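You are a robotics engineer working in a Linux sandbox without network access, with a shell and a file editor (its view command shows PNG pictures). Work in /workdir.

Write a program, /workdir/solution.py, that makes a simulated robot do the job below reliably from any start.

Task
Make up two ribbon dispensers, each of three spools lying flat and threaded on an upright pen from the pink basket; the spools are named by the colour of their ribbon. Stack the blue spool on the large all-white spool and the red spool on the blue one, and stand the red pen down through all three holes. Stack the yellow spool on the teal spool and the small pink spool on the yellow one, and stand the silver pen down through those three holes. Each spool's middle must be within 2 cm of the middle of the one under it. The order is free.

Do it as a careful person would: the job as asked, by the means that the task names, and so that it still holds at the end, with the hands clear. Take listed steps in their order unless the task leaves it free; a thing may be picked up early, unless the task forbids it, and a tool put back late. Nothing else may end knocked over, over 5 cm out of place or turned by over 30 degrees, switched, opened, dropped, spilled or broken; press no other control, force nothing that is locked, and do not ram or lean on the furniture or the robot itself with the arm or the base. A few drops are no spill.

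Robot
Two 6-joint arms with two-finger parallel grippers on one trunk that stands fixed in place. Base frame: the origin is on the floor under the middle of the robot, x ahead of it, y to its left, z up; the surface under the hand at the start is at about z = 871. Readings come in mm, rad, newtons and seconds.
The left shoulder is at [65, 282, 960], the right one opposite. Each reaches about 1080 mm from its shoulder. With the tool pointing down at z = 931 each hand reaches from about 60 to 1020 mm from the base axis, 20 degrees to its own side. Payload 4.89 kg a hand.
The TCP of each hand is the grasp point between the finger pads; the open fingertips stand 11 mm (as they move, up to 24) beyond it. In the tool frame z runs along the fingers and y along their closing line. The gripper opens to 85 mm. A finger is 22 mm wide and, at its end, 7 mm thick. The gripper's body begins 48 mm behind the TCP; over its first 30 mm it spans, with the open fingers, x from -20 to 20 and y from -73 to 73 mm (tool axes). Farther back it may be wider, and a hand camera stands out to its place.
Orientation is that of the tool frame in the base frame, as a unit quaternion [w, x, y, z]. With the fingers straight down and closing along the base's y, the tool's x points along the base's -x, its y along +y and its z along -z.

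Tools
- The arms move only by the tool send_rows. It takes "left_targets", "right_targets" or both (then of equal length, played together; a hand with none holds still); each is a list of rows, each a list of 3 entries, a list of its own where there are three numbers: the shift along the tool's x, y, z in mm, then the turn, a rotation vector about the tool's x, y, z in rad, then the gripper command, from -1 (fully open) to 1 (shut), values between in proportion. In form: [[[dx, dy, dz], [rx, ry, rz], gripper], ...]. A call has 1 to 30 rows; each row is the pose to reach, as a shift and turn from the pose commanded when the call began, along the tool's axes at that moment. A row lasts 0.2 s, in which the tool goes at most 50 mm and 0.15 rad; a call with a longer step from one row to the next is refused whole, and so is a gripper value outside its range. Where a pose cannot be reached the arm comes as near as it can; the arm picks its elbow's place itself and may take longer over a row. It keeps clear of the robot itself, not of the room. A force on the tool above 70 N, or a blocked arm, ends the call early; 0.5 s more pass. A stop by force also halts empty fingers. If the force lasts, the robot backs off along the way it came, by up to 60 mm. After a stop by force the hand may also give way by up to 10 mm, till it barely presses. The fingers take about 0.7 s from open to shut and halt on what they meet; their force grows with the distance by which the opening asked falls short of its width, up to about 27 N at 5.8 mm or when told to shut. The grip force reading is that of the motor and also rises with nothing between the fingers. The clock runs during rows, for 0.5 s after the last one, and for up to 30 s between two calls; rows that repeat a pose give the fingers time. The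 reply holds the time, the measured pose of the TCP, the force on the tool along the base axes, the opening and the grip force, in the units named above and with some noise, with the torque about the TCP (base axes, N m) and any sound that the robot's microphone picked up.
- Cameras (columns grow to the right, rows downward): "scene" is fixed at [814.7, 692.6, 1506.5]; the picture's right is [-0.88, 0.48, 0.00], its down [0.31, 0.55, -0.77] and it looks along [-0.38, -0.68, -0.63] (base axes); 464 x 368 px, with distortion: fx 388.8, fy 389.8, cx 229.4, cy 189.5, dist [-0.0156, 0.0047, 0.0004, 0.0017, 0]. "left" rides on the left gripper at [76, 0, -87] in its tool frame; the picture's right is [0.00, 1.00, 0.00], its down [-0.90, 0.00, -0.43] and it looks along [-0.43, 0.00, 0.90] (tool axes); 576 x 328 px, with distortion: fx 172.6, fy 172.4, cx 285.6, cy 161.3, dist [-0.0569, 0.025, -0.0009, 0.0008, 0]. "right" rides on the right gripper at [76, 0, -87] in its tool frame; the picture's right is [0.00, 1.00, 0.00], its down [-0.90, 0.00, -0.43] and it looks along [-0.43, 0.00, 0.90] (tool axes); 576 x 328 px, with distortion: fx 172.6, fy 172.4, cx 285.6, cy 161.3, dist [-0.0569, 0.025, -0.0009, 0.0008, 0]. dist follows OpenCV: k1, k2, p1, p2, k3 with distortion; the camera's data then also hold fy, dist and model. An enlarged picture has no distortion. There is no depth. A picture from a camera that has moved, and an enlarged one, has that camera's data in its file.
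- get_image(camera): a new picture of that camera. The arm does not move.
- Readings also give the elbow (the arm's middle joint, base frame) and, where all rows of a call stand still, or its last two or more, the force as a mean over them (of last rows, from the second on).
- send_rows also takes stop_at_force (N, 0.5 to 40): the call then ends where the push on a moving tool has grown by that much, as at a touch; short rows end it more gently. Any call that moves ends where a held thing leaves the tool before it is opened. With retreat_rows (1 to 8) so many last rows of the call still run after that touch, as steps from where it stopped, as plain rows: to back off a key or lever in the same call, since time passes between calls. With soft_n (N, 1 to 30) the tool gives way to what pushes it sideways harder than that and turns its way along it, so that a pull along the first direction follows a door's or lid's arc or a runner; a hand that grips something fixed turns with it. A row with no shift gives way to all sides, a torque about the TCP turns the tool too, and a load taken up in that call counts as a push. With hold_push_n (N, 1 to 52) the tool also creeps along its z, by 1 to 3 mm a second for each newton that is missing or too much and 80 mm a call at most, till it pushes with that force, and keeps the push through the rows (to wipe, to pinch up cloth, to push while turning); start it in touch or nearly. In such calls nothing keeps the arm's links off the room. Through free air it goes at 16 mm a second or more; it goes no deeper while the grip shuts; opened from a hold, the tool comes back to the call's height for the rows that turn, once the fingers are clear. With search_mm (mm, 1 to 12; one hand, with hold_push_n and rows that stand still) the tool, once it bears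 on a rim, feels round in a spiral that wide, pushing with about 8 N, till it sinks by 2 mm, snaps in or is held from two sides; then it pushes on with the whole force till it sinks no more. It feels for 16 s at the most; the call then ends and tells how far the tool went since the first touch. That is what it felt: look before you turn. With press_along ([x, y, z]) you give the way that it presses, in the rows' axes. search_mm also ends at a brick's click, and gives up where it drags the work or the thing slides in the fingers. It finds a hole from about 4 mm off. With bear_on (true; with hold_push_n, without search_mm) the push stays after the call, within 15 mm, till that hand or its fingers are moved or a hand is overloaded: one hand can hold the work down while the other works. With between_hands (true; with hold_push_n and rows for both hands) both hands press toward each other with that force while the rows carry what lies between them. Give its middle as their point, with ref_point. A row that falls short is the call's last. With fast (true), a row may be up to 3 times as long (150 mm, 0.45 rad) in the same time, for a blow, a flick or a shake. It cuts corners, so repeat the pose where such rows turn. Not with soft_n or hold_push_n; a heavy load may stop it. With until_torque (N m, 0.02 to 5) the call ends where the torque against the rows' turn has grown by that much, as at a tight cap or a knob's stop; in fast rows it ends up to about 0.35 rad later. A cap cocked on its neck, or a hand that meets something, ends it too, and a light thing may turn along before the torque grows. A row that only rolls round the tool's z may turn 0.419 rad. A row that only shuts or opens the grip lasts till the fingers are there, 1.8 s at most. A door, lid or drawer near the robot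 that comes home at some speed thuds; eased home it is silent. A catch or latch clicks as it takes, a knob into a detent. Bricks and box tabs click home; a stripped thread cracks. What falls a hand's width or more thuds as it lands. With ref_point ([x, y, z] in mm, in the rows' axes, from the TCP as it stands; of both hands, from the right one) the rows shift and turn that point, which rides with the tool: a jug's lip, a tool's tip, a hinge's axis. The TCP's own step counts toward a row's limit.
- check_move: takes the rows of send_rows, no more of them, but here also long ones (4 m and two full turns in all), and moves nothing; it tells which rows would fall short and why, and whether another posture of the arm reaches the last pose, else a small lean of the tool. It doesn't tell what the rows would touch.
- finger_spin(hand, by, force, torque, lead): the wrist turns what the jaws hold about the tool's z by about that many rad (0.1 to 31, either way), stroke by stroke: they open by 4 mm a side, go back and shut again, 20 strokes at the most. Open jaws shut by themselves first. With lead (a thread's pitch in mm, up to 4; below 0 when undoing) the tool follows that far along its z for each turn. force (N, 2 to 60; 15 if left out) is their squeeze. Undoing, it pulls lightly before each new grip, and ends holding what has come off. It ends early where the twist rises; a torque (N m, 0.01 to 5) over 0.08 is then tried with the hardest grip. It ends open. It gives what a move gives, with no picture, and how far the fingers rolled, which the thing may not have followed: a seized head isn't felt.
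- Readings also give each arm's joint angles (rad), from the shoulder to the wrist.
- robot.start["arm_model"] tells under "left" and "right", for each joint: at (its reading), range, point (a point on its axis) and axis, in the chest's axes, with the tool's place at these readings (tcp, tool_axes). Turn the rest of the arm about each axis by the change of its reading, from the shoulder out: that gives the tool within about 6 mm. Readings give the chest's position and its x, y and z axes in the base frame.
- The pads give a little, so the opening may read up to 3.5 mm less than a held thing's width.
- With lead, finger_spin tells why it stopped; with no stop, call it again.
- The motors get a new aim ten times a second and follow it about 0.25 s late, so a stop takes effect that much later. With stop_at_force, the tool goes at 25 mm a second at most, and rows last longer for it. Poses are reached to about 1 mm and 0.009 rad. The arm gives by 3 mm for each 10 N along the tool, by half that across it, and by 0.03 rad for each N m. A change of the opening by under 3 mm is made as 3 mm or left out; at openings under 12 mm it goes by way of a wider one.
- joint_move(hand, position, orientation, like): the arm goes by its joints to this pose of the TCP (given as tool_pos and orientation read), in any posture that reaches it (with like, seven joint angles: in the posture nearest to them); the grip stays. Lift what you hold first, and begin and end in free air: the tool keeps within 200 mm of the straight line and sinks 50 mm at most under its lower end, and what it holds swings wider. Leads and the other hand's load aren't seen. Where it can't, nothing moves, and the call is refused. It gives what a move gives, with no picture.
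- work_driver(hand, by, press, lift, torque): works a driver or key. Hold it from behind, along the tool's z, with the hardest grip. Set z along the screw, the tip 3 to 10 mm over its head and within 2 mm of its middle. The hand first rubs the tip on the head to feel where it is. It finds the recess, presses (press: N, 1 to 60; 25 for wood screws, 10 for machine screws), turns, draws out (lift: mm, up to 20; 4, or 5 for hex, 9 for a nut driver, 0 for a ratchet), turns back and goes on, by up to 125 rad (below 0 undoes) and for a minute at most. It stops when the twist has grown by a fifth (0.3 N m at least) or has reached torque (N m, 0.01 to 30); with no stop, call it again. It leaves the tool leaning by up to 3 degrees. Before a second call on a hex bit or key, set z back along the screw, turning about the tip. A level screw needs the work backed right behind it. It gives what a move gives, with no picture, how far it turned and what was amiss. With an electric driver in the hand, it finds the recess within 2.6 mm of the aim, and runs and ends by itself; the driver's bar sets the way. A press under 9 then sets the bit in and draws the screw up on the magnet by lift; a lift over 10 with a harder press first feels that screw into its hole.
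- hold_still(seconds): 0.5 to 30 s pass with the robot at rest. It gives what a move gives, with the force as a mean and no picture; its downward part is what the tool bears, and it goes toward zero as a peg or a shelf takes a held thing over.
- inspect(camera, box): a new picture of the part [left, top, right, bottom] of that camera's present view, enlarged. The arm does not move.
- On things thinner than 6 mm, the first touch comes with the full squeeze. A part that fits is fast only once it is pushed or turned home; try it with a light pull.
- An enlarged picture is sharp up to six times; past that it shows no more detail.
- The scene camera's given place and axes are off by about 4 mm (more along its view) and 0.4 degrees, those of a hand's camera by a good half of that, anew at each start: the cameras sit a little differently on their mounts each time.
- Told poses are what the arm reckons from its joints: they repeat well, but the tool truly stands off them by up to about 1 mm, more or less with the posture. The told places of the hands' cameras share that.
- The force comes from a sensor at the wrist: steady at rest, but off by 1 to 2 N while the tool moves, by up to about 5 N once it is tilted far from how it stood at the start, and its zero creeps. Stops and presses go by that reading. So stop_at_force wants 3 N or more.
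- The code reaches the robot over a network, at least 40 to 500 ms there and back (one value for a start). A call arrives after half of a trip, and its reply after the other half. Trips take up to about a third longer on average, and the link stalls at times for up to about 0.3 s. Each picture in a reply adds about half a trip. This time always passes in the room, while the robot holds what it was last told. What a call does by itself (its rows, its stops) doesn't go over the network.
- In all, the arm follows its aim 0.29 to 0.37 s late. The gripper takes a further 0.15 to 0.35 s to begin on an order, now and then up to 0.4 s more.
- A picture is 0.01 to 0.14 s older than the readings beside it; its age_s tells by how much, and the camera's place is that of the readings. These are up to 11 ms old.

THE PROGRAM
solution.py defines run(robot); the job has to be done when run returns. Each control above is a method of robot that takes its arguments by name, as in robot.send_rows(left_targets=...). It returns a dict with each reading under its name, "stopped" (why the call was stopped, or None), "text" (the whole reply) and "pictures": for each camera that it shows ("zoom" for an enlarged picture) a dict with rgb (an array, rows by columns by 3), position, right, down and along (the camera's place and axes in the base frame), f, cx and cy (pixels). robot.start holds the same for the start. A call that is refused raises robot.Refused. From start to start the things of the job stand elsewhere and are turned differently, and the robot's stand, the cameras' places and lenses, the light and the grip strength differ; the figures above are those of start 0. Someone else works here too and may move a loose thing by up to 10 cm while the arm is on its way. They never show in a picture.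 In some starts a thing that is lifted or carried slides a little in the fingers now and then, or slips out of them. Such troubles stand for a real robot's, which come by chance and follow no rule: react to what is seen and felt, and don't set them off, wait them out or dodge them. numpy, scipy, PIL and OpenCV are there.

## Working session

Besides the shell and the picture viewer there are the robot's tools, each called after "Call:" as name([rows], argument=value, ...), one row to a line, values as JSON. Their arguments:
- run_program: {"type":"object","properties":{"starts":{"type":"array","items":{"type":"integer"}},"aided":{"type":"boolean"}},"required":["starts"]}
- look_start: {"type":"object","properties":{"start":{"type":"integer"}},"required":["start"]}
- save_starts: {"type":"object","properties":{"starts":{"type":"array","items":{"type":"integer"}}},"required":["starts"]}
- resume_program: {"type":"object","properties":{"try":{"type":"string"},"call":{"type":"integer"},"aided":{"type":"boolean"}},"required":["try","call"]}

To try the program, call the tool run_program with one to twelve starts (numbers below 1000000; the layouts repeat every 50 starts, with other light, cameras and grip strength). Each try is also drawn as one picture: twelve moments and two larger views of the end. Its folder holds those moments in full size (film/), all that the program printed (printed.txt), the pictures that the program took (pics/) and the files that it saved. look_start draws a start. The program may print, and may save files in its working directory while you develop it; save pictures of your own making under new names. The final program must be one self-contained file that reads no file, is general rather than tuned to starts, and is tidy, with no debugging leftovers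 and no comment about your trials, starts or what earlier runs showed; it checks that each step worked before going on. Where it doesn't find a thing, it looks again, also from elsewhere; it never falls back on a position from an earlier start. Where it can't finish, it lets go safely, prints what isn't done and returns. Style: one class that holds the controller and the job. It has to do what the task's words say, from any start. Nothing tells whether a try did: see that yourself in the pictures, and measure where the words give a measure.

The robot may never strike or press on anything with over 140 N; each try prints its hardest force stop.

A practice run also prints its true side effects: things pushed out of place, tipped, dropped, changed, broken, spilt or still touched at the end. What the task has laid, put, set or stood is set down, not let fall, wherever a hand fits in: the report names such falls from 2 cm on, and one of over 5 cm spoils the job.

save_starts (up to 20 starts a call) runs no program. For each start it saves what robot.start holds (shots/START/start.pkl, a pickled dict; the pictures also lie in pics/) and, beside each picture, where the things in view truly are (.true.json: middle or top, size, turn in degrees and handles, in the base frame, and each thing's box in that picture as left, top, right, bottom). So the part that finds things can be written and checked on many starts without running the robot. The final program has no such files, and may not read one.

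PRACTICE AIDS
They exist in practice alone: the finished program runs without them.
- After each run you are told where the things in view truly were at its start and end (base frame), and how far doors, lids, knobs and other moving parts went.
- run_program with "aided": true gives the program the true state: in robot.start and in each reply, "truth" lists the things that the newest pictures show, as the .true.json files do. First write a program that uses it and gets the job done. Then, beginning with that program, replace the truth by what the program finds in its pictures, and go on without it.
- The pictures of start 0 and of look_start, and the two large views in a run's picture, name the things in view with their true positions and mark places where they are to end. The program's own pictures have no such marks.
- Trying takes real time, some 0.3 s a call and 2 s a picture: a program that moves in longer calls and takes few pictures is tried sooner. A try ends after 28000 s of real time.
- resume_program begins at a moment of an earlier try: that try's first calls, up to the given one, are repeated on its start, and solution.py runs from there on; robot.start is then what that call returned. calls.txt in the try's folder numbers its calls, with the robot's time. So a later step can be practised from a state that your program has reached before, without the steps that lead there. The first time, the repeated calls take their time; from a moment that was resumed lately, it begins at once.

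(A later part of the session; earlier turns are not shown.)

```bash
cd /workdir && sed -n 420,900p dev/main.py
```

```text
                if apart(top, old) < 20 and top[2] < old[2] - 5:
                    self.top[other] = top + middle - old
        self.top[name], self.normal[name] = middle, normal

    def track(self, view, name, reach, tilt_free=False):
        """Look for a spool about where it was, and keep what is seen."""
        found = self.spot(view, name, self.top[name], reach, self.normal[name], tilt_free)
        if found:
            self.note_spool(view, name, *found)
        return bool(found)

    def covering(self, name):
        """The spools that lie on this one."""
        top = self.top[name]
        return [other for other, above in self.top.items()
                if apart(above, top) < SPOOLS[name][0] / 2 + 10 and above[2] > top[2] + 5]

    def locate(self, name, near):
        """Look for a spool from one place after another, on the table and on the other spools."""
        near = at_height(near, TABLE + SPOOLS[name][1])
        for towards, elevation, distance in ((0, 80, 250), (-80, 70, 300), (80, 70, 300),
                                             (-30, 55, 380), (40, 75, 420)):
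            view = self.look_from(LEFT, near, towards, elevation, distance)
            options = [(near, 0.8 * distance)]
            options += [(top + SPOOLS[name][1] * Z, 60)
                        for other, top in self.top.items() if other != name]
            for place, reach in options:
                found = self.spot(view, name, place, reach)
                if found:
                    view = self.look(LEFT, found[0], 70)
                    found = self.spot(view, name, found[0], 12, tilt_free=True, depth=15)
                    if found:
                        self.note_spool(view, name, *found)
                        return
                    break
        raise RuntimeError(f'the {name} spool was not found')

    def survey(self):
        """Find the spools, and learn from them how the two cameras sit on their mounts."""
        self.rest(RIGHT)
        middle = np.array([700, 200, TABLE + 20])
        view = self.look_from(LEFT, middle, 0, 68, 380)
        for name, (_, height, _) in SPOOLS.items():
            found = self.spot(view, name, at_height(middle, TABLE + height), 340, depth=12)
            if found:
                self.top[name], self.normal[name] = at_height(found[0], TABLE + height), Z
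        for name in SPOOLS:
                self.locate(name, middle)
        middle = np.mean(list(self.top.values()), 0)
        views = [self.look_from(LEFT, middle, *way, 310, 175)
                 for way in ((-80, 75), (0, 55), (80, 75))]
        self.rest(LEFT)
        middle = (2 * middle + min(self.top.values(), key=lambda top: top[1])) / 3
        views += [self.look_from(RIGHT, middle, *way, 300, 160)
                  for way in ((-15, 60), (40, 45), (95, 60))]
        self.rest(RIGHT)
        self.calibrate(views)
        self.places = [at_height(top, TABLE) for top in self.top.values()]

    def calibrate(self, views):
        """Adjust both mounts and the spools' places till all sightings agree."""
        names = list(self.top)
        tops = np.array([self.top[name] for name in names])
        sightings = []
        for view in views:
            for index, name in enumerate(names):
                found = self.spot(view, name, tops[index], 15, depth=12)
                if found:
                    sightings.append((view, index, view.axes @ (found[0] - view.origin)))
        spread = np.array([2.5] * 3 + [0.0045] * 3)

        def unpack(x):
            return ({LEFT: x[:6] * spread, RIGHT: x[6:12] * spread},
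                    tops + np.c_[x[12:].reshape(-1, 2), np.zeros(len(tops))])

        def misses(x):
            mounts, places = unpack(x)
            turns = {hand: Rotation.from_rotvec(m[3:]).as_matrix() for hand, m in mounts.items()}
            out = [x[:12], x[12:] / 30]
            for view, index, seen in sightings:
                expected = view.axes @ (places[index] - view.origin) - mounts[view.hand][:3]
                miss = turns[view.hand] @ expected - seen
                miss = 2 * miss - 1.8 * unit(seen) * (miss @ unit(seen))  # range counts for little
                out.append(miss / (1 + miss @ miss / 9) ** 0.4)
            return np.concatenate(out)

        self.mount, places = unpack(least_squares(misses, np.zeros(12 + 2 * len(tops))).x)
        self.top = dict(zip(names, places))

    @staticmethod
    def spot_basket(view, near, reach):
        """The score, middle and heading of the best match with the basket's grid of walls."""
        grid = square(reach + 70, 1.5) + at_height(near, BASKET_RIM - 2)
        pixels, inside = sample(view, grid)
        light = pixels.mean(-1)
        ridges = np.clip(10 * (light - cv2.GaussianBlur(light, (0, 0), 3)), -1, 1) * inside
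        pink = coloured(pixels, 'basket') & inside
        matches = []
        for yaw in range(-90, 90, 3):
            x, y, _ = np.abs(square(66, 1.5) @ turn(Z, yaw)).transpose(2, 0, 1)
            box = (x < 35) & (y < 50)
            walls = np.exp(-(np.min([x, abs(y - 17), abs(x - 36), abs(y - 51)], 0) / 1.8) ** 2)
            walls = (walls - walls[box].mean()) * box
            scores = (correlate(ridges, walls / np.abs(walls).sum())
                      * correlate(pink, box / box.sum()) ** 2)
            best = np.unravel_index(scores.argmax(), scores.shape)
            matches.append((scores[best], grid[best], yaw))
        return max(matches, key=lambda match: match[0])

    @staticmethod
    def bar_profiles(view, pen, a, b, blur, count, radius=PEN_RADIUS):
        """How much a pen shows at count points of each line a-b, and how long each line looks."""
        if pen not in view.pen_maps:
            image = cv2.GaussianBlur(view.image, (0, 0), 0.9)
            cos2, sin2, energy = edge_tensor(2 * image - image.mean(-1, keepdims=True))
            weight = 1 / (energy + 0.07 ** 2)
            view.pen_maps[pen] = np.dstack([cos2 * weight, sin2 * weight,
                                            coloured(view.image, pen)]).astype(np.float32)
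        scale = [view.focal[0] / np.maximum((end - view.origin) @ view.axes[2], 20)[:, None, None]
                 for end in (a, b)]
        maps = cv2.GaussianBlur(view.pen_maps[pen], (0, 0), blur * np.median(scale))
        start, end = project(view, a)[:, None], project(view, b)[:, None]
        length = np.linalg.norm(end - start, axis=-1, keepdims=True) + 1e-6
        across = (end - start)[..., ::-1] * [1, -1] / length
        part = np.linspace(0, 1, count)[:, None]
        part = part / scale[1] / (part / scale[1] + (1 - part) / scale[0])
        line = (start + (end - start) * part).astype(np.float32)
        side = (across * radius * (scale[0] + (scale[1] - scale[0]) * part)).astype(np.float32)

        def read(uv):
            return np.concatenate([cv2.remap(maps, uv[i:i + 30000], None, cv2.INTER_LINEAR)
                                   for i in range(0, len(uv), 30000)])

        cos2, sin2 = across[..., 0] ** 2 - across[..., 1] ** 2, 2 * across.prod(-1)
        one, other = (np.maximum(0, m[..., 0] * cos2 + m[..., 1] * sin2)
                      for m in (read(line + side), read(line - side)))
        colour = (read(line + 0.4 * side)[..., 2] + read(line - 0.4 * side)[..., 2]) / 2
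        return (colour * (np.minimum(one, other) / 2 + (one + other) / 4),
                (length / radius / (scale[0] + scale[1]))[:, 0, 0])

    def bar_scores(self, views, pen, a, b, blur=0.4, count=24):
        """How well each line a-b shows a pen in all the views; end-on views count for little."""
        total = weights = 0
        for view in views:
            profiles, slender = self.bar_profiles(view, pen, a, b, blur, count)
            weight = np.clip(slender / 6, 0.1, 1)
            total, weights = total + weight * np.log(profiles.mean(1) + 0.02), weights + weight
        return np.exp(total / weights)

    def best_bar(self, views, pen, a, b):
        """Refine the best few of the lines a-b; give the winner's score and ends."""
        scores = self.bar_scores(views, pen, a, b, 1.0, 10)
        ends = []
        for _ in range(10):
            best = scores.argmax()
            ends.append([a[best], b[best]])
            scores[(np.linalg.norm(a - a[best], axis=1) < 5)
                   & (np.linalg.norm(b - b[best], axis=1) < 7)] = 0
        ends = np.array(ends)
        along = np.array([unit(end - start) for start, end in ends])[:, None, None]
        random = np.random.default_rng(0)
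        for spread, blur in ((2, 0.8), (1.2, 0.6), (0.8, 0.4), (0.5, 0.4), (0.3, 0.4), (0.15, 0.4)):
            jitter = random.normal(0, spread, (len(ends), 200, 2, 3))
            jitter[:, 0] = 0
            lines = ends[:, None] + jitter - along * (jitter * along).sum(-1, keepdims=True)
            scores = self.bar_scores(views, pen, lines[:, :, 0].reshape(-1, 3),
                                     lines[:, :, 1].reshape(-1, 3), blur).reshape(len(ends), -1)
            ends = lines[np.arange(len(ends)), scores.argmax(1)]
        return (scores.max(), *ends[scores.max(1).argmax()])

    def bar_near(self, views, pen, a, b, play_a, play_b):
        """The best line whose ends lie within so much of a and b."""
        frame = swing(Z, unit(b - a)).T
        starts = (square(play_a, 2.5) @ frame).reshape(-1, 1, 3) + a
        ends = (square(play_b, 2.5) @ frame).reshape(1, -1, 3) + b
        return self.best_bar(views, pen, (starts + 0 * ends).reshape(-1, 3),
                             (ends + 0 * starts).reshape(-1, 3))

    def sideways_error(self, hand, pen, a, b):
        """How far the pen a-b lies off along the hand's closing line; None if it isn't seen."""
        view = self.look(hand, (a + b) / 2, 60)
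        shifts = np.arange(-8, 8.1, 0.25)[:, None] * self.aim[hand][1][:, 1]
        scores = self.bar_scores([view], pen, a + shifts, b + shifts, 0.6)
        return shifts[scores.argmax()] if scores.max() > 0.25 else None

    # ---------------------------------------------------------------- spools

    def lies_on(self, name, base, play=3.0):
        gap = self.top[name] - self.top[base]
        return (np.hypot(*gap[:2]) < play and abs(gap[2] - SPOOLS[name][1]) < 4
                and angle_between(self.normal[name], Z) < 4)

    @staticmethod
    def spool_grasp(name, top, normal, yaw, tilt):
        """The pose that holds a spool by its sides, the fingertips just above its underside."""
        diameter, height, _ = SPOOLS[name]
        R = swing(Z, normal) @ down(yaw, tilt)
        depth = min(height - 2.5, 16) - 11 * np.sin(np.radians(abs(tilt)))
        return top - depth * normal - fingertip(diameter) * R[:, 2], R

    def best_yaw(self, name, top, normal, tilt, prefer):
        """The room that the hand has at a spool at its best yaw, and that yaw."""
        width = min(SPOOLS[name][0] + 16, 92)
        options = []
        for yaw in range(-110, 101, 10):
            p, R = self.spool_grasp(name, top, normal, yaw, tilt)
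            room = min(self.clearance(LEFT, p + rise * Z, R, width, top) for rise in (0, 60))
            room = min(room, 10 * ((hand_outline(width) @ R[2]).min() + p[2] - TABLE - 1))
            room -= sum(15 for place, bad in self.bad_grasps
                        if apart(place, top) < 15 and abs((yaw - bad + 90) % 180 - 90) < 25)
            options.append((min(room, 14) - 0.02 * abs(yaw - prefer), yaw))
        return max(options)

    def plan_transfer(self, name, goal):
        """The tool's tilt, and its yaws at the spool and at the goal for its face."""
        plans = []
        for tilt in (0, 14, 28):
            room, yaw = self.best_yaw(name, self.top[name], self.normal[name], tilt, -10)
            room_there, yaw_there = self.best_yaw(name, goal, Z, tilt, yaw)
            plans.append((min(room, room_there) - 0.3 * tilt, tilt, yaw, yaw_there))
        room, *plan = max(plans)
        if room < -50:
            raise RuntimeError(f'the {name} spool or its place is out of reach')
        return plan

    def pick_spool(self, name, goal):
        """Take hold of a spool; give the yaw for its goal, or None if it isn't held."""
        diameter, height, _ = SPOOLS[name]
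        before = dict(self.top)
        tilt, yaw, goal_yaw = self.plan_transfer(name, goal)
        normal = self.normal[name]
        p, R = self.spool_grasp(name, self.top[name], normal, yaw, tilt)
        self.rise(LEFT)
        self.opening[LEFT] = min(diameter + 16, 85)
        ceiling = max(self.aim[LEFT][0][2], p[2] + 90)
        over = at_height(p, min(ceiling, 1030 + 90 * bool(self.standing)))
        self.must_move(LEFT, (over, R))
        view = self.look(LEFT)
        for other in SPOOLS:
            if not self.covering(other):
                self.track(view, other, 125)
        if max(apart(before[other], self.top[other]) for other in SPOOLS) > 6:
            return None
        if not self.move(LEFT, (p + 45 * normal, R), touch=8):
            return None
        if not self.track(self.look(LEFT, self.top[name], 60), name, 12, tilt_free=True):
            self.locate(name, self.top[name])
            return None
        top, normal = self.top[name], self.normal[name]
        p, R = self.spool_grasp(name, top, normal, yaw, tilt)
        if diameter < 80:
            way = [(p + 22 * normal, R), (p, R)]
        else:
            way = self.hook_in(p, R, top, normal)
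        if not (self.move(LEFT, way[0], touch=8) and self.move(LEFT, *way[1:], pace=6, touch=5)):
            self.bad_grasps.append((top, yaw))
            self.shift(LEFT, 40 * normal, pace=15)
            return None
        self.grip(LEFT, 0)
        if not self.holds(LEFT, diameter):
            self.bad_grasps.append((top, yaw))
            self.let_go(name)
            return None
        return goal_yaw

    @staticmethod
    def hook_in(p, R, top, normal):
        """The way onto a spool as wide as the opening: one finger first, which nudges the spool
        along till the other one has room."""
        side = R[:, 1]
        finger = np.array([0, 42.6, fingertip(85)])
        rolled = R @ turn(X, 8)
        corner = p + R @ finger - 11 * abs(R[:, 0] @ normal) * normal
        raised = ((top - corner) @ normal - 10) * normal
        tip = p + R @ finger + raised + 2.6 * side
        return [(tip + 16 * normal - rolled @ finger, rolled), (tip - rolled @ finger, rolled),
                (tip - 4 * side - rolled @ finger, rolled), (p + raised - 2.8 * side, R),
                (p - 2.8 * side, R)]

    def let_go(self, name):
        self.grip(LEFT, min(SPOOLS[name][0] + 16, 85))
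        self.shift(LEFT, 50 * Z, pace=12)

    def put_spool(self, name, base, goal, yaw):
        """Carry the held spool to its goal, which follows base if there is one, and set it down.
        Say whether it got there."""
        diameter, height, _ = SPOOLS[name]
        source = self.top.pop(name)
        p, R = self.aim[LEFT]
        face = R.T @ (source - p - R[:, 1] * ((source - p) @ R[:, 1]))
        facing = R.T @ self.normal[name]
        wanted = down(yaw, np.degrees(np.arctan2(-facing[0], -facing[2])))

        def pose_for(top):
            level = swing(wanted @ facing, Z) @ wanted
            return top - level @ face, level

        try:
            sides = [goal - (diameter / 2 + 45) * turn(Z, a) @ unit(at_height(wanted[:, 0], 0))
                     for a in (0, -45, 45, -90, 90)]
            pause = min(sides, key=lambda side: apart(side, source) + 1000 * (
                not reachable(LEFT, *pose_for(side + 40 * Z))))
            high = height + max(self.carry_height(source, pause, diameter / 2),
                                self.carry_height(pause, goal, diameter / 2))
            if not self.move(LEFT, (p + max(high - source[2], 5) * Z, R),
                             pose_for(at_height(pause, high)), pace=25):
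                return False
            p, R = self.pose(LEFT)
            view = self.look(LEFT, (p + R @ face + goal) / 2, 115)
            held = self.spot(view, name, p + R @ face, 12, R @ facing, tilt_free=True, depth=14)
            if held:
                face, facing = R.T @ (held[0] - p), R.T @ held[1]
            if base:
                if not (self.track(view, base, 12) or self.track(self.look(LEFT), base, 130)):
                    return False
                if apart(self.top[base], goal) > 15:
                    return False
                goal = self.top[base] + height * Z
            if not self.move(LEFT, pose_for(at_height(goal, high)), pace=20):
                return False
            if not self.move(LEFT, pose_for(goal + 6 * Z), pace=10, touch=5):
                return False
            return self.set_down(-12) and self.holds(LEFT, diameter)
        finally:
            p, R = self.aim[LEFT]
            self.top[name], self.normal[name] = p + R @ face, R @ facing

    def set_down(self, by):
        """Lower the left hand by up to so much; say whether its load came to rest."""
        return not self.shift(LEFT, by * Z, touch=4)

    def transfer(self, name, base=None, place=None):
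        """Move a spool onto another one or onto a bare place, and see where it has ended."""
        diameter, height, _ = SPOOLS[name]
        goal = (self.top[base] if base else place) + height * Z
        yaw = self.pick_spool(name, goal)
        if yaw is None:
            return
        source = self.top[name]
        home_yaw = heading(self.aim[LEFT][1][:, 1]) - 90
        arrived = self.put_spool(name, base, goal, yaw)
        if not arrived and self.holds(LEFT, diameter):
            self.put_spool(name, None, source, (home_yaw + 180) % 360 - 180)
        self.let_go(name)
        self.normal[name] = Z
        if not self.track(self.look(LEFT, self.top[name], 75), name, 15, tilt_free=True):
            self.locate(name, self.top[name])
        if base and not arrived and not self.covering(base):
            self.locate(base, self.top[base])

    def bare_place(self, name):
        """Of the places where spools lay, the one with the most room for this spool."""
        return max(self.places, key=lambda place: min(
            apart(place, top) - SPOOLS[other][0] / 2
            for other, top in self.top.items() if other != name))

    def stack(self, name, base):
        """See to it that a spool lies squarely on another."""
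        for attempt in range(8):
            if self.lies_on(name, base, 3 + 0.4 * attempt):
                return
            in_the_way = [other for other in self.covering(name) + self.covering(base)
                          if other != name]
            if in_the_way:
                other = max(in_the_way, key=lambda spool: self.top[spool][2])
                self.transfer(other, place=self.bare_place(other))
            else:
                self.transfer(name, base)
        if not self.lies_on(name, base, 6):
            raise RuntimeError(f'the {name} spool would not lie on the {base} one')

    # ---------------------------------------------------------------- pens in the basket

    def find_basket(self):
        near = np.array([690, -260, BASKET_RIM])
        for towards, elevation in ((-40, 65), (-85, 55), (-10, 70)):
            view = self.look_from(RIGHT, near, towards, elevation, 380, 190)
            score, *basket = self.spot_basket(view, near, 170)
            if score > 0.2:
                self.basket = basket
                return
        raise RuntimeError('the basket was not found')

    def find_in_basket(self, pen):
        """The foot and the direction of a pen that stands in the basket, or None."""
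        self.opening[RIGHT] = 85
        if self.basket is None:
            self.find_basket()
        for ways in (((-15, 42), (-60, 42), (-110, 42)), ((-100, 55), (-45, 60), (-20, 52))):
            middle = at_height(self.basket[0], BASKET_RIM + 35) + 20 * X
            views = [self.look_from(RIGHT, middle, *way, 290, 105) for way in ways]
            score, *basket = max((self.spot_basket(view, self.basket[0], 40) for view in views),
                                 key=lambda match: match[0])
            if score < 0.2:
                self.find_basket()
                continue
            self.basket = basket
            cells = self.cells()[:, None, None]
            frame = turn(Z, basket[1]).T
            rims = cells + (square(15, 3) @ frame).reshape(-1, 1, 3) + (BASKET_RIM - BASKET_WAIST) * Z
            feet = cells + (square(14.1, 2.8) @ frame).reshape(-1, 3) + (BASKET_FLOOR - BASKET_WAIST) * Z
            rims, feet = (v.reshape(-1, 3) for v in np.broadcast_arrays(rims, feet))
            ups = (rims - feet) / np.linalg.norm(rims - feet, axis=1, keepdims=True)
            score, a, b = self.best_bar(views, pen, rims, feet + (PENS[pen] - 8) * ups)
            if score > 0.4:
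                up = unit(b - a)
                return a - up * (a[2] - BASKET_FLOOR - PEN_RADIUS * np.hypot(*up[:2])) / up[2], up
        return None

    def cells(self):
        middle, yaw = self.basket
        return BASKET_CELLS @ turn(Z, yaw).T + at_height(middle, BASKET_WAIST)

    @staticmethod
    def pinch_pose(top, up, waist):
        """A pose and an opening with which the right hand nips the very top of a leaning pen."""
        if -150 < heading(up) < -25:
            # It leans into the far corner: the hand keeps to the open side with its fingers wide,
            # and they draw the pen out as they shut, in a plane that holds its waist.
            width, nip = 62, top - 14 * up
            poses = []
            for roll in np.arange(4, 26, 0.5):
                R = down(-104, 14) @ turn(X, roll)
                aside = max(0, 14 * up @ R[:, 1]) + 9.5 - width / 2
                poses.append((nip + R @ [0, aside, 2 - fingertip(width)], R))
            p, R = min(poses, key=lambda pose: abs((pose[0] - waist) @ pose[1][:, 1]))
            return p, R, width, unit(nip - R[:, 1] * ((nip - p) @ R[:, 1]) - waist)
        # It leans on what stands behind it: only the fingers' corners go past its middle.
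        R = swing(Z, up) @ down(np.clip(-0.5 * heading(up), -30, 10), 21)
        past = unit(R[:, 2] - up * (R[:, 2] @ up))
        return top - 17 * up + 5 * past - R @ [-11, 0, fingertip(9)], R, 22, up

    def lean_over(self, pen, foot, up):
        """With the right hand, lean a pen in its cell towards the left hand."""
        top = foot + PENS[pen] * up
        waist = foot + up * (BASKET_WAIST - foot[2]) / up[2]
        p, R, self.opening[RIGHT], held = self.pinch_pose(top, up, waist)
        self.must_move(RIGHT, (p + [-20, 70, 70], R), (p - 40 * R[:, 2], R))
        error = self.sideways_error(RIGHT, pen, top - 70 * up, top - 5 * up)
        if error is not None and self.move(RIGHT, (p + error - 30 * R[:, 2], R), (p + error, R),
                                           touch=5):
            self.grip(RIGHT, 0)
            if self.holds(RIGHT, 9):
                cell = min(self.cells(), key=lambda middle: apart(middle, waist))
                way = []
                for part, lift in ((0.1, 10), (0.25, 14), (0.5, 14), (0.75, 12), (1, 2)):
                    direction = unit(held + (leaning(15, 105) - held) * part)
                    pivot = waist + (cell - waist) * min(1, 2 * part) + error + lift * direction
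                    Q = swing(held, direction)
                    way.append((pivot + Q @ (p - waist), Q @ R))
                self.move(RIGHT, *way, pace=10)
            self.grip(RIGHT, 25 if self.holds(RIGHT, 9) else 35)
        self.back_out(RIGHT, 45)
        self.shift(RIGHT, np.array([-15, 40, 50]))

    def draw_from_basket(self, pen):
        """Get a pen into the left hand; give its tip and its direction in the tool frame."""
        self.rest(LEFT)
        for _ in range(5):
            found = self.find_in_basket(pen)
            if not found:
                self.rest(RIGHT)
                self.fallen[pen] = self.basket[0]
                return None
            foot, up = found
            lean = np.degrees(np.arcsin(up @ leaning(90, LEFT_APPROACH + 180)))
            if lean > 11:
                break
            self.lean_over(pen, foot, up)
        else:
            raise RuntimeError(f'the {pen} would not lean towards the left hand')
        self.rest(RIGHT)
        top = foot + PENS[pen] * up
        R = swing(Z, up) @ down(LEFT_APPROACH, np.clip(58 - lean, 27, 42))
        p = top - PEN_STUB * up - (fingertip(9) - 13) * R[:, 2]
        self.opening[LEFT] = 30
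        ready = p - 100 * R[:, 2]
        self.must_move(LEFT, (at_height(ready + 80 * Y, 1130), R), (ready, R), (p - 45 * R[:, 2], R))
        error = self.sideways_error(LEFT, pen, foot + 75 * up, top - 15 * up)
        if error is not None and self.move(LEFT, (p + error - 35 * R[:, 2], R), (p + error, R),
```

```bash
cd /workdir && cat dev/dbg.py dev/mk.sh && cat dev/geo.py && cat tmp/tab.txt | head -40
```

```text
# ======== development wrapper ========
import pickle, time, traceback, builtins
np.set_printoptions(precision=1,suppress=True,linewidth=220)
LOG=[]; PICS=[]; TRUE={}
def log(*a,show=False):
    t=' '.join(str(x) for x in a).replace('array','').replace('np.float64','').replace('\n',' '); LOG.append(t)
    if show: builtins.print(t[:200])
def truth_of(r):
    T={}
    for t in r.get('truth') or []:
        if t['name']=='ribbon spool': T[[n for n,v in SPOOLS.items() if v[:2]==(t['size'][0],t['size'][2])][0]]=t
        elif t['name']=='pen': T['red pen' if t['size'][2]==150 else 'silver pen']=t
        else: T[t['name']]=t
    return T
class Tap:
    def __init__(s,robot): s.r=robot; s.start=robot.start; s.Refused=robot.Refused; s.n=0; s.t=0; s.ctx=[]; s.note(robot.start); s.snaps={}
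    def note(s,r):
        for k,t in truth_of(r).items():
            if k in TRUE and np.linalg.norm(np.array(t['centre'])-TRUE[k]['centre'])>1.5: log('      TRUE',k,TRUE[k]['centre'],'->',t['centre'],'tilt',t['tilt'],'yaw',t['yaw'])
            TRUE[k]=t
    def __getattr__(s,name):
        def call(**k):
            r=getattr(s.r,name)(**k); s.n+=1; s.t=r.get('time_s',s.t)
            if name=='send_rows':
                h='left' if 'left_targets' in k else 'right'
                extra=[l for l in r['text'].split('\n') if l and not l.startswith(('left','right','chest','time_s','stopped','truth'))]
                st=(r['stopped'] or '')[:110]
                log(f"#{s.n} {s.t:.1f} {h[0]}",r[h+'_tool_pos'],'F',r[h+'_ft_force'],'w',r[h+'_grip_width'],'rows',len(k[h+'_targets']),k.get('stop_at_force',''),st,extra or '',show=bool(extra) or (bool(st) and 'as was asked' not in st))
            else:
                P=r['pictures']; PICS.append(dict(n=s.n,ctx='/'.join(s.ctx),cam=k['camera'],pic=P.get('zoom') or P[k['camera']],zoom='zoom' in P,T=truth_of(r),mount=s.job.mount[k['camera']].copy(),pose=s.job.pose(k['camera'])))
                log(f"#{s.n} {s.t:.1f} pic {len(PICS)-1}",k['camera'],k.get('box','')); s.note(r)
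            return r
        return call
def trace(name,quiet=False,after=None):
    f=getattr(DispenserMaker,name); static=isinstance(DispenserMaker.__dict__[name],staticmethod)
    def short(a): return [x for x in a if isinstance(x,(str,int,float)) or (isinstance(x,np.ndarray) and x.size<4)]
    def g(self,*a,**k):
        tap=self.robot
        if not quiet:
            log('>'*(len(tap.ctx)+1),name,*short(a)); tap.ctx.append(name+''.join(' '+x for x in a if isinstance(x,str)))
            tap.snaps.setdefault(tap.n,pickle.dumps({k:v for k,v in self.__dict__.items() if k not in('robot',)}))
        try: r=f(*a,**k) if static else f(self,*a,**k)
        finally:
            if not quiet: tap.ctx.pop()
        if r is not None or quiet or after:
            with np.printoptions(precision=2): log('   =',name,*(short(a) if quiet else []),'->',r,after(self,a,r) if after else '')
        return r
    setattr(DispenserMaker,name,g)
def _spool(self,a,r):
    n=a[1]; return (n,self.top[n],'ERR',self.top[n]-self.normal[n]*SPOOLS[n][1]/2-TRUE[n]['centre']) if n in TRUE else (n,self.top[n])
def _pen(self,a,r):
    if r is None or a[0] not in TRUE: return ''
    t=TRUE[a[0]]; return 'ERR',r[0]+r[1]*PENS[a[0]]/2-t['centre'],'tilt %.1f'%angle_between(r[1],Z),t['tilt'],'az %.0f'%heading(r[1])
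def _held(self,a,r):
    if r is None: return 'NONE'
    p,R=self.pose(LEFT); tip,up=p+R@r[0],R@r[1]; return 'tip-hole',tip-self.top[a[1]],_pen(self,a,(tip,up))
for n in('survey','locate','pick_spool','put_spool','transfer','stack','find_basket','lean_over','draw_from_basket','thread','lay_pen','pick_up_pen','finish'): trace(n)
trace('check',after=lambda s,a,r:list(s.standing)); trace('find_in_basket',after=_pen); trace('sight_pen',after=_held)
trace('calibrate',True,lambda s,a,r:[m*([1]*3+[300]*3) for m in s.mount.values()]+[(n,s.top[n][:2]-TRUE[n]['centre'][:2]) for n in s.top if n in TRUE])
for n in('plan_transfer','fit_face','best_bar','sideways_error','spot_basket','threading_yaw'): trace(n,True)
trace('note_spool',True,_spool)
def run(robot):
    tap=Tap(robot); job=tap.job=DispenserMaker(tap); t0=time.time()
    try: job.run()
    except Exception: log(traceback.format_exc()[-900:]); builtins.print(traceback.format_exc()[-900:])
    finally:
        log('end calls',tap.n,'pics',len(PICS),'sim %.0f'%tap.t,'standing',list(job.standing),{k:sum(('> '+k+' ') in l for l in LOG) for k in('transfer','locate','lean_over','sight_pen','pick_up_pen')},show=True)
        pickle.dump(PICS,open('pics.pkl','wb')); open('log.txt','w').write('\n'.join(LOG))
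#!/bin/sh
cd /workdir && cat dev/main.py dev/dbg.py > solution.py && python -c "import ast;ast.parse(open('solution.py').read())" && echo built
import sys; sys.path.insert(0,'/workdir/dev')
from clear import *
from scipy.ndimage import map_coordinates
import os
Z=np.array([0,0,1.])
OBS['bag']=lambda P:sdbox(P,np.array([600,-513,1162]),np.array([75,138,49]))
def unit(v): return np.array(v,float)/np.linalg.norm(v)
def swing(a,b):
    c=np.cross(a,b); n=np.linalg.norm(c)
    return np.eye(3) if n<1e-9 else Rot.from_rotvec(c/n*np.arctan2(n,a@b)).as_matrix()
def arm(h,p,R):
    s=1 if h=='right' else -1; b=np.array([60,-420*s,960.]); z=R[:,2]; W=p-242*z-b
    r=np.hypot(*W[:2]); a=np.arctan2(W[1],W[0])-s*np.arcsin(134/r)
    f=np.array([np.cos(a),np.sin(a),0]); n=s*np.array([-np.sin(a),np.cos(a),0])
    u=unit(np.cross(n,z))*-s          # wrist 1 -> wrist 2
    W1=W-100*u; E=W1-127*n; d=np.hypot(E@f,E[2]); ce=(425**2+d*d-392**2)/(2*425*d)
    th=np.arctan2(E[2],E@f)+np.arccos(min(1,ce)); el=425*(np.cos(th)*f+np.sin(th)*Z)+7*n
    P=np.vstack([np.linspace(el,E,25),np.linspace(E-20*n,W1,12),np.linspace(W1-10*u,W+10*u,10),np.linspace(W-20*z,W+90*z,8)])+b
    return P,d,np.arccos(z@n)
def seg(P,c,d,L):
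    t=np.clip((P-c)@d,-L/2,L/2); return np.linalg.norm(P-c-t[:,None]*d,axis=1)-4.5
GR={}
def clr(h,p,R,w,pens=(),offs=([0,-50,0],[100,50,0],[0,50,0],[100,-50,0])):
    if w not in GR: G=gripper(w); GR[w]={'pad':G['pad'][::2],'hand':G['hand']}
    G=GR[w]; out={}; O=dict(OBS)
    for i,x in enumerate(pens): O['pen%d'%i]=lambda P,x=x:seg(P,*x)
    A=[arm(h,p+np.array(o),R) for o in offs]; AP=np.vstack([a[0]-o for a,o in zip(A,offs)])
    PP=G['pad']@R.T+p; HP=G['hand']@R.T+p; HP=HP[HP[:,2]<1260]
    for k,f in O.items():
        if k in('tin','bottle') and min(PP[:,2].min(),HP[:,2].min())>970: continue
        out['pad-'+k]=f(PP).min(); out['hand-'+k]=f(HP).min() if k!='jar' else (f(HP[HP[:,2]<1090]).min() if (HP[:,2]<1090).any() else 30)
        if k in('bag','pile'): out['arm-'+k]=f(AP).min()-41
    out['reach']=815-max(a[1] for a in A)
    return out
def show(m,n=4): return ' '.join(f'{k}:{v:.0f}' for k,v in sorted(m.items(),key=lambda x:x[1])[:n])
if __name__=='__main__':
    for h in('left','right'):
        p,R,J=fk(h,D['arm_model'][h]['at']); P=arm(h,p,R)[0]; print(P[[0,24,36]],J[2:5])
    c,d,L=PENS['silver']; top=c+d*L/2; R=down(-90,20); p=top-d*16-R[:,2]*ext(9)+R[:,2]*3
    for dx in(0,-20,-41): print(dx,show(clr('right',p+[dx,0,0],R,14)))
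    p=p+[-41,0,0]; piv=np.array([663,-323,902.])
    for a in range(0,41,5):
        Q=Rot.from_euler('x',-a,degrees=True).as_matrix(); print(a,show(clr('right',piv+Q@(p-piv),Q@R,9)))
0 [0. 0. 0.] [([681.0, -346.0, 952.0], 28, -98.0), ([682.0, -282.0, 947.0], 20, -91.0)]
       blue[760 290] pink[502 127] red[511 305] teal[757 180] white[653 199] yel[659 320]
       [(32, 'blue', 'teal'), (32, 'blue', 'yel'), (32, 'teal', 'white'), (52, 'white', 'yel')]
1 [100.   0.   0.] [([781.0, -346.0, 952.0], 28, -98.0), ([782.0, -282.0, 947.0], 20, -91.0)]
       blue[851 258] pink[613  80] red[620 280] teal[870 160] white[679 179] yel[761 212]
       [(19, 'white', 'yel'), (22, 'blue', 'teal'), (28, 'blue', 'yel'), (37, 'red', 'white')]
2 [  0. -50.   0.] [([681.0, -396.0, 952.0], 28, -98.0), ([682.0, -332.0, 947.0], 20, -91.0)]
       blue[760 240] pink[554 106] red[515 258] teal[770 110] white[630 140] yel[625 276]
       [(21, 'pink', 'white'), (38, 'red', 'yel'), (52, 'blue', 'teal'), (67, 'blue', 'yel')]
3 [100.   0.   0.] [([781.0, -346.0, 952.0], 28, -98.0), ([782.0, -282.0, 947.0], 20, -91.0)]
       blue[860 268] pink[609 124] red[615 295] teal[877 142] white[730 190] yel[748 304]
       [(45, 'blue', 'yel'), (46, 'white', 'yel'), (49, 'blue', 'teal'), (60, 'red', 'yel')]
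4 [ 0. 50.  0.] [([681.0, -296.0, 952.0], 28, -98.0), ([682.0, -232.0, 947.0], 20, -91.0)]
       blue[740 351] pink[516 101] red[513 314] teal[785 196] white[630 240] yel[608 371]
       [(38, 'red', 'yel'), (58, 'red', 'white'), (61, 'blue', 'yel'), (64, 'white', 'yel')]
5 [100.   0.   0.] [([781.0, -346.0, 952.0], 28, -98.0), ([782.0, -282.0, 947.0], 20, -91.0)]
       blue[845 285] pink[653 107] red[615 208] teal[870 160] white[730 190] yel[737 286]
       [(27, 'white', 'yel'), (35, 'blue', 'yel'), (36, 'red', 'white'), (42, 'pink', 'red')]
6 [100.  50.   0.] [([781.0, -296.0, 952.0], 28, -98.0), ([782.0, -232.0, 947.0], 20, -91.0)]
       blue[864 360] pink[625 190] red[616 359] teal[870 210] white[730 240] yel[741 339]
       [(31, 'white', 'yel'), (52, 'blue', 'yel'), (54, 'pink', 'white'), (54, 'red', 'yel')]
7 [50. 50.  0.] [([731.0, -296.0, 952.0], 28, -98.0), ([732.0, -232.0, 947.0], 20, -91.0)]
       blue[810 304] pink[563 172] red[575 307] teal[846 187] white[680 240] yel[688 379]
       [(44, 'blue', 'teal'), (45, 'red', 'white'), (61, 'red', 'yel'), (65, 'blue', 'white')]
8 [ 50. -50.   0.] [([731.0, -396.0, 952.0], 28, -98.0), ([732.0, -332.0, 947.0], 20, -91.0)]
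       blue[814 228] pink[570  71] red[567 257] teal[820 110] white[680 140] yel[675 276]
       [(37, 'red', 'yel'), (40, 'blue', 'teal'), (67, 'white', 'yel'), (68, 'pink', 'white')]
9 [50. 50.  0.] [([731.0, -296.0, 952.0], 28, -98.0), ([732.0, -232.0, 947.0], 20, -91.0)]
       blue[810 340] pink[564 131] red[570 330] teal[807 218] white[686 266] yel[715 370]
       [(27, 'blue', 'yel'), (39, 'white', 'yel'), (44, 'blue', 'teal'), (52, 'red', 'white')]
10 [100.   0.   0.] [([781.0, -346.0, 952.0], 28, -98.0), ([782.0, -282.0, 947.0], 20, -91.0)]
       blue[860 290] pink[628  91] red[630 304] teal[889 151] white[754 200] yel[741 319]
       [(39, 'red', 'yel'), (49, 'blue', 'yel'), (51, 'white', 'yel'), (59, 'blue', 'white')]
11 [50.  0.  0.] [([731.0, -346.0, 952.0], 28, -98.0), ([732.0, -282.0, 947.0], 20, -91.0)]
       blue[810 290] pink[587  67] red[570 280] teal[820 160] white[667 204] yel[705 330]
       [(39, 'blue', 'yel'), (43, 'red', 'white'), (52, 'blue', 'teal'), (63, 'white', 'yel')]
12 [50.  0.  0.] [([731.0, -346.0, 952.0], 28, -98.0), ([732.0, -282.0, 947.0], 20, -91.0)]
       blue[806 282] pink[600 155] red[570 280] teal[840 146] white[680 190] yel[665 290]
       [(23, 'red', 'yel'), (25, 'pink', 'white'), (32, 'white', 'yel'), (62, 'blue', 'teal')]
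13 [50.  0.  0.] [([731.0, -346.0, 952.0], 28, -98.0), ([732.0, -282.0, 947.0], 20, -91.0)]
```

```bash
cd /workdir && sed -n 895,1070p dev/main.py; cat dev/clear.py | head -60; cat dev/data.py
```

```text
        p = top - PEN_STUB * up - (fingertip(9) - 13) * R[:, 2]
        self.opening[LEFT] = 30
        ready = p - 100 * R[:, 2]
        self.must_move(LEFT, (at_height(ready + 80 * Y, 1130), R), (ready, R), (p - 45 * R[:, 2], R))
        error = self.sideways_error(LEFT, pen, foot + 75 * up, top - 15 * up)
        if error is not None and self.move(LEFT, (p + error - 35 * R[:, 2], R), (p + error, R),
                                           touch=5):
            self.grip(LEFT, 0)
            if self.holds(LEFT, 9):
                hold = R.T @ (foot - p), R.T @ up
                clear = at_height(self.basket[0] + 10 * (X + Y), TABLE + 118)
                if self.move(LEFT, (p + error + 72 * up, R), pace=12):
                    self.move(LEFT, self.upright(hold, LEFT_APPROACH, clear), pace=20)
                return hold
            self.grip(LEFT, 30)
        self.back_out(LEFT, 70)
        return None

    # ---------------------------------------------------------------- threading

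    @staticmethod
    def upright(hold, yaw, tip):
        """The pose in which the held pen stands upright with its tip at a point."""
        own_tip, own_up = hold
        R = down(yaw, np.degrees(np.arctan2(-own_up[0], -own_up[2])))
        R = swing(R @ own_up, Z) @ R
        return tip - R @ own_tip, R

    def threading_yaw(self, hold, hole):
        options = []
        for yaw in range(-70, 21, 10):
            room = min(self.clearance(LEFT, *self.upright(hold, yaw, at_height(hole, z)), 35, hole)
                       for z in (TABLE, hole[2] + 25))
            options.append((room - 0.05 * abs(yaw + 25), yaw))
        room, yaw = max(options)
        if room < -10:
            raise RuntimeError('there is no room for the hand over the stack')
        return yaw

    def sight_pen(self, pen, spool, hold, side):
        """Measure the held pen against the hole under it, from the hand and from the side."""
        hole = self.top[spool]
        views = [self.look(LEFT, hole + 45 * Z, 75)]
        if not self.track(views[0], spool, 12):
            return None
        hole = self.top[spool]
        views.append(self.look_from(RIGHT, hole + 60 * Z, side, 30, 280, 105))
        seen = self.spot(views[1], spool, hole, 12, depth=14)
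        if seen:
            ray = seen[0] - views[1].origin
            views[1].origin += hole - views[1].origin - unit(ray) * ((hole - views[1].origin) @ unit(ray))
        p, R = self.pose(LEFT)
        tip, up = p + R @ hold[0], R @ hold[1]
        free = PENS[pen] - PEN_STUB
        score, a, b = self.bar_near(views, pen, tip + 18 * up, tip + (free - 25) * up, 36, 8)
        if score < 0.3:
            return None
        return R.T @ (a - 18 * unit(b - a) - p), R.T @ unit(b - a)

    def thread(self, pen, hold):
        """Stand the held pen down through its stack. It is let go only once it is on the table."""
        spool = DISPENSERS[pen][-1]
        for attempt in range(8):
            hole = self.top[spool]
            yaw = self.threading_yaw(hold, hole)
            p, R = self.aim[LEFT]
            tip = p + R @ hold[0]
            high = max(hole[2] + 24, self.carry_height(tip, hole, 0))
            way = [(p + max(0, high - tip[2]) * Z, R), self.upright(hold, yaw, at_height(hole, high)),
                   self.upright(hold, yaw, hole + 24 * Z)]
            self.move(LEFT, *way, pace=25)
            if not self.holds(LEFT, 9):
                break
            seen = self.sight_pen(pen, spool, hold, max(yaw + 75, 30))
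            if seen is None:
                self.track(self.look(LEFT), spool, 130)
                continue
            hold, hole = seen, self.top[spool]
            p, R = self.pose(LEFT)
            if apart(p + R @ hold[0], hole) > 4 or angle_between(R @ hold[1], Z) > 3:
                continue
            over = self.upright(hold, yaw, hole + 20 * Z)
            if self.move(LEFT, over, pace=10):
                self.move(LEFT, (over[0] - (hole[2] + 32 - TABLE) * Z, over[1]), pace=10, touch=4)
            if not self.holds(LEFT, 9):
                break
            p, R = self.pose(LEFT)
            if (p + R @ hold[0])[2] < TABLE + 18:
                self.grip(LEFT, 30)
                self.back_out(LEFT, 60)
                break
            self.move(LEFT, over, pace=10)
        self.rest(RIGHT)
        if self.holds(LEFT, 9):
            self.lay_pen(LEFT, pen, hold)
        else:
            p, R = self.aim[LEFT]
            self.fallen[pen] = p + R @ hold[0]
            self.grip(LEFT, 85)
            self.standing[pen] = at_height(self.top[spool], TABLE)
            self.check(pen)

    def check(self, pen):
        """Look whether a dispenser stands complete, and keep what is seen."""
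        spool = DISPENSERS[pen][-1]
        views = []
        for towards in (-70, 10):
            views.append(self.look_from(LEFT, self.top[spool] + 30 * Z, towards, 48, 290, 90))
            self.track(views[-1], spool, 25)
        hole = self.top[spool]
        score, a, b = self.bar_near(views, pen, hole + 6 * Z,
                                    at_height(hole, TABLE + PENS[pen] - 8), 10, 30)
        up = unit(b - a)
        if score > 0.3 and angle_between(up, Z) < 18 and apart(a, hole) < 0.15 * SPOOLS[spool][0] + 2:
            self.standing[pen] = at_height(hole, TABLE)
            self.fallen.pop(pen, None)
        else:
            self.standing.pop(pen, None)
            self.fallen.setdefault(pen, hole)

    # ---------------------------------------------------------------- pens that lie

    def lay_pen(self, hand, pen, hold):
        raise RuntimeError('todo')

    def pick_up_pen(self, pen):
        raise RuntimeError('todo')

    # ---------------------------------------------------------------- the job

    def stacked(self, pen):
        base, middle, top = DISPENSERS[pen]
        return self.lies_on(middle, base, 10) and self.lies_on(top, middle, 10)

    def work(self):
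        self.survey()
        for _ in range(3):
            for layer in (1, 2):
                for pen, spools in DISPENSERS.items():
                    if pen not in self.standing:
                        self.stack(spools[layer], spools[layer - 1])
            for pen in DISPENSERS:
                for _ in range(5):
                    if pen in self.standing or not self.stacked(pen):
                        break
                    hold = self.pick_up_pen(pen) if pen in self.fallen else self.draw_from_basket(pen)
                    if hold:
                        self.thread(pen, hold)
            for pen in list(self.standing)[:-1]:
                self.check(pen)
            if len(self.standing) == len(DISPENSERS):
                break

    def finish(self):
        for hand in ARM_BASE:
            self.rest(hand)

    def run(self):
        try:
            self.work()
        except (RuntimeError, self.robot.Refused) as trouble:
            print('Stopped:', trouble)
        self.finish()
        for pen, spools in DISPENSERS.items():
            if pen not in self.standing:
                print(f'Not done: the dispenser of the {", ".join(spools)} spools and the {pen}.')


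def run(robot):
    DispenserMaker(robot).run()
import sys; sys.path.insert(0,'/workdir/dev')
from kin import *
def ext(w): return 11+np.sqrt(57.15**2-(w/2-5.7)**2)-43.7
def boxpts(x0,x1,y0,y1,z0,z1,st=5):
    g=lambda a,b: np.linspace(a,b,max(2,int(abs(b-a)/st)+1))
    return np.stack(np.meshgrid(g(x0,x1),g(y0,y1),g(z0,z1)),-1).reshape(-1,3)
def gripper(w):
    e=ext(w);h=w/2;parts={'pad':[],'hand':[]}
    for s in(1,-1):
        parts['pad'].append(boxpts(-11,11,s*h,s*(h+7),e,e-38,3)); parts['pad'].append(boxpts(-9,9,s*(h+7),s*(h+14),e-6,e-38,3))
        a=np.array([h+33,e-43]);b=np.array([63+w*.11,-62-w*.33])
        for t in np.linspace(0,1,10):
            y,z=a+(b-a)*t; parts['hand'].append(boxpts(-19,19,0,s*y,z,z-2,8))
    parts['hand']+= [boxpts(-53,-30,-17,17,-84,-120,8),boxpts(65,100,-13,13,-84,-116,8),boxpts(-20,20,-45,45,-60,-102,8)]
    an=np.linspace(0,6.28,24)
    parts['hand'].append(np.array([[39*np.cos(a),39*np.sin(a),-z] for a in an for z in range(102,300,12)]))
    return {k:np.vstack(v) for k,v in parts.items()}
def sdbox(P,c,h):
    q=np.abs(P-c)-h; return np.linalg.norm(np.maximum(q,0),axis=1)+np.minimum(q.max(1),0)
def sdcyl(P,c,r,z1,z0=871):
    q=np.stack([np.linalg.norm(P[:,:2]-c,axis=1)-r,np.abs(P[:,2]-(z0+z1)/2)-(z1-z0)/2],1); return np.linalg.norm(np.maximum(q,0),axis=1)+np.minimum(q.max(1),0)
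prof=np.array([[84,871],[86,940],[87,980],[84,990],[80,1000],[77,1010],[72,1017],[63,1024],[61,1030],[61,1042],[66,1042.1],[66,1058]])
pp=np.vstack([np.linspace(prof[i],prof[i+1],12) for i in range(len(prof)-1)]+[np.linspace([66,1058],[0,1058],30)])
def sdjar(P):
    r=np.linalg.norm(P[:,:2]-[788,-285],axis=1); d=np.hypot(r[:,None]-pp[:,0],P[:,2:3]-pp[:,1]).min(1)
    return np.where((r<np.interp(P[:,2],prof[:,1],prof[:,0]))&(P[:,2]<1058),-d,d)
def sdbag(P):
    c=np.array([600,-513,1160]);h=np.array([75,138,51.]);k=(np.abs((P-c)/h)**2.6).sum(1)**(1/2.6)
    return (k-1)/k*np.linalg.norm(P-c,axis=1)*.85
def sdpile(P):
    return np.min([sdbox(P,np.array([(455+x1)/2,(y-620)/2,(z0+z1)/2]),np.array([(x1-455)/2,(y+620)/2,(z1-z0)/2])) for z0,z1,y,x1 in ((871,965,-372,735),(965,1010,-399,735),(1010,1036,-412,715),(1036,1055,-403,733),(1055,1095,-425,722),(1095,1113,-412,720))],0)
OBS={'jar':sdjar,'bag':sdbag,'pile':sdpile,'glue':lambda P:sdcyl(P,[572,-280],15,975),
 'basket':lambda P:sdbox(P,np.array([645,-290,900]),np.array([38,53,29])),'tin':lambda P:sdcyl(P,[680,-80],60,937),'bottle':lambda P:sdcyl(P,[790,-160],65,940)}
def clearance(p,R,w,off,q0=None):
    q,e=ik('right',p+off,R,q0); J=fk('right',q)[2]-off
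    G=gripper(w); out={}
    ax4=(J[4]-J[3]);ax4/=np.linalg.norm(ax4); ax5=(J[5]-J[4]);ax5/=np.linalg.norm(ax5)
    arm=np.vstack([np.linspace(J[2],J[3],20),np.linspace(J[3]-ax4*25,J[4],8),np.linspace(J[4]-ax5*25,J[5],8)])
    for k,f in OBS.items():
        out['pad-'+k]=f(G['pad']@R.T+p).min(); out['hand-'+k]=f(G['hand']@R.T+p).min(); out['arm-'+k]=f(arm).min()-45
    return out,q,e
def frame(d,gam,phi,flip=False):
    # tool z makes the angle gam with the pen's downward axis; phi is the azimuth of approach
    h=np.array([np.cos(np.radians(phi)),np.sin(np.radians(phi)),0]); 
    ax=np.cross([0,0,1],d); Q=Rot.from_rotvec(ax/np.linalg.norm(ax)*np.arccos(d[2])).as_matrix()
    R=Q@down(phi,gam)
    return R@rz(180) if flip else R
def dirv(t,a): t,a=np.radians([t,a]); return np.array([np.sin(t)*np.cos(a),np.sin(t)*np.sin(a),np.cos(t)])
PENS={'red':(np.array([682,-282,947.]),dirv(20,3),150),'silver':(np.array([681,-346,952.]),dirv(28,-53.7),170)}
if __name__=='__main__':
  for name,depth,s,gams,phis in (('silver',16,22,(40,55,65,75,85),(-20,-30,-40,-50,-60)),('red',5,20,(15,20,25,35,55,65,75,85,95),(3,-5,-12,-20))):
    c,d,L=PENS[name]
    for gam in gams:
      for phi in phis:
        R=frame(d,gam,phi); g=np.radians(gam); w=18
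        n=R[:,2]-d*(R[:,2]@d); n/=np.linalg.norm(n)
        top=c+d*L/2
        if name=='red':
            corner=top-d*s+n*depth; p=corner-R@[-11 if gam<90 else 11,0,ext(9)]
        else: p=top-d*s-R[:,2]*(ext(9)-depth)
import pickle,glob,numpy as np,cv2
np.set_printoptions(precision=2,suppress=True,linewidth=200)
SP={'pink':(48,24),'yellow':(62,20),'teal':(72,45),'white':(76,50),'red':(84,14),'blue':(84,20)}
def load(run):
    out=[]
    for tag,c,st,r in pickle.load(open(f'/workdir/runs/{run}/out.pkl','rb')):
        P=r['pictures']; pic=P.get('zoom') or P[c]; T={}
        for t in r.get('truth') or []:
            if t['name']=='ribbon spool': T[[n for n,v in SP.items() if v==(t['size'][0],t['size'][2])][0]]=t
            elif t['name']=='pen': T['red pen' if t['size'][2]==150 else 'silver pen']=t
            else: T[t['name']]=t
        out.append(dict(tag=tag,cam=c,st=st,pic=pic,zoom='zoom' in P,T=T,run=run))
    return out
def mont(ims,out,cols=3,scale=1,labels=None):
    ims=[cv2.resize(np.ascontiguousarray(m),None,fx=scale,fy=scale,interpolation=cv2.INTER_AREA) for m in ims]
    h=max(m.shape[0] for m in ims); w=max(m.shape[1] for m in ims); M=np.zeros((h*((len(ims)+cols-1)//cols),w*cols,3),np.uint8)
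    for i,m in enumerate(ims):
        if m.ndim==2: m=np.dstack([m]*3)
        M[i//cols*h:i//cols*h+m.shape[0],i%cols*w:i%cols*w+m.shape[1]]=m
        if labels: cv2.putText(M,str(labels[i]),(i%cols*w+2,i//cols*h+12),0,.42,(255,0,255),1)
    cv2.imwrite(out,M[...,::-1])
```

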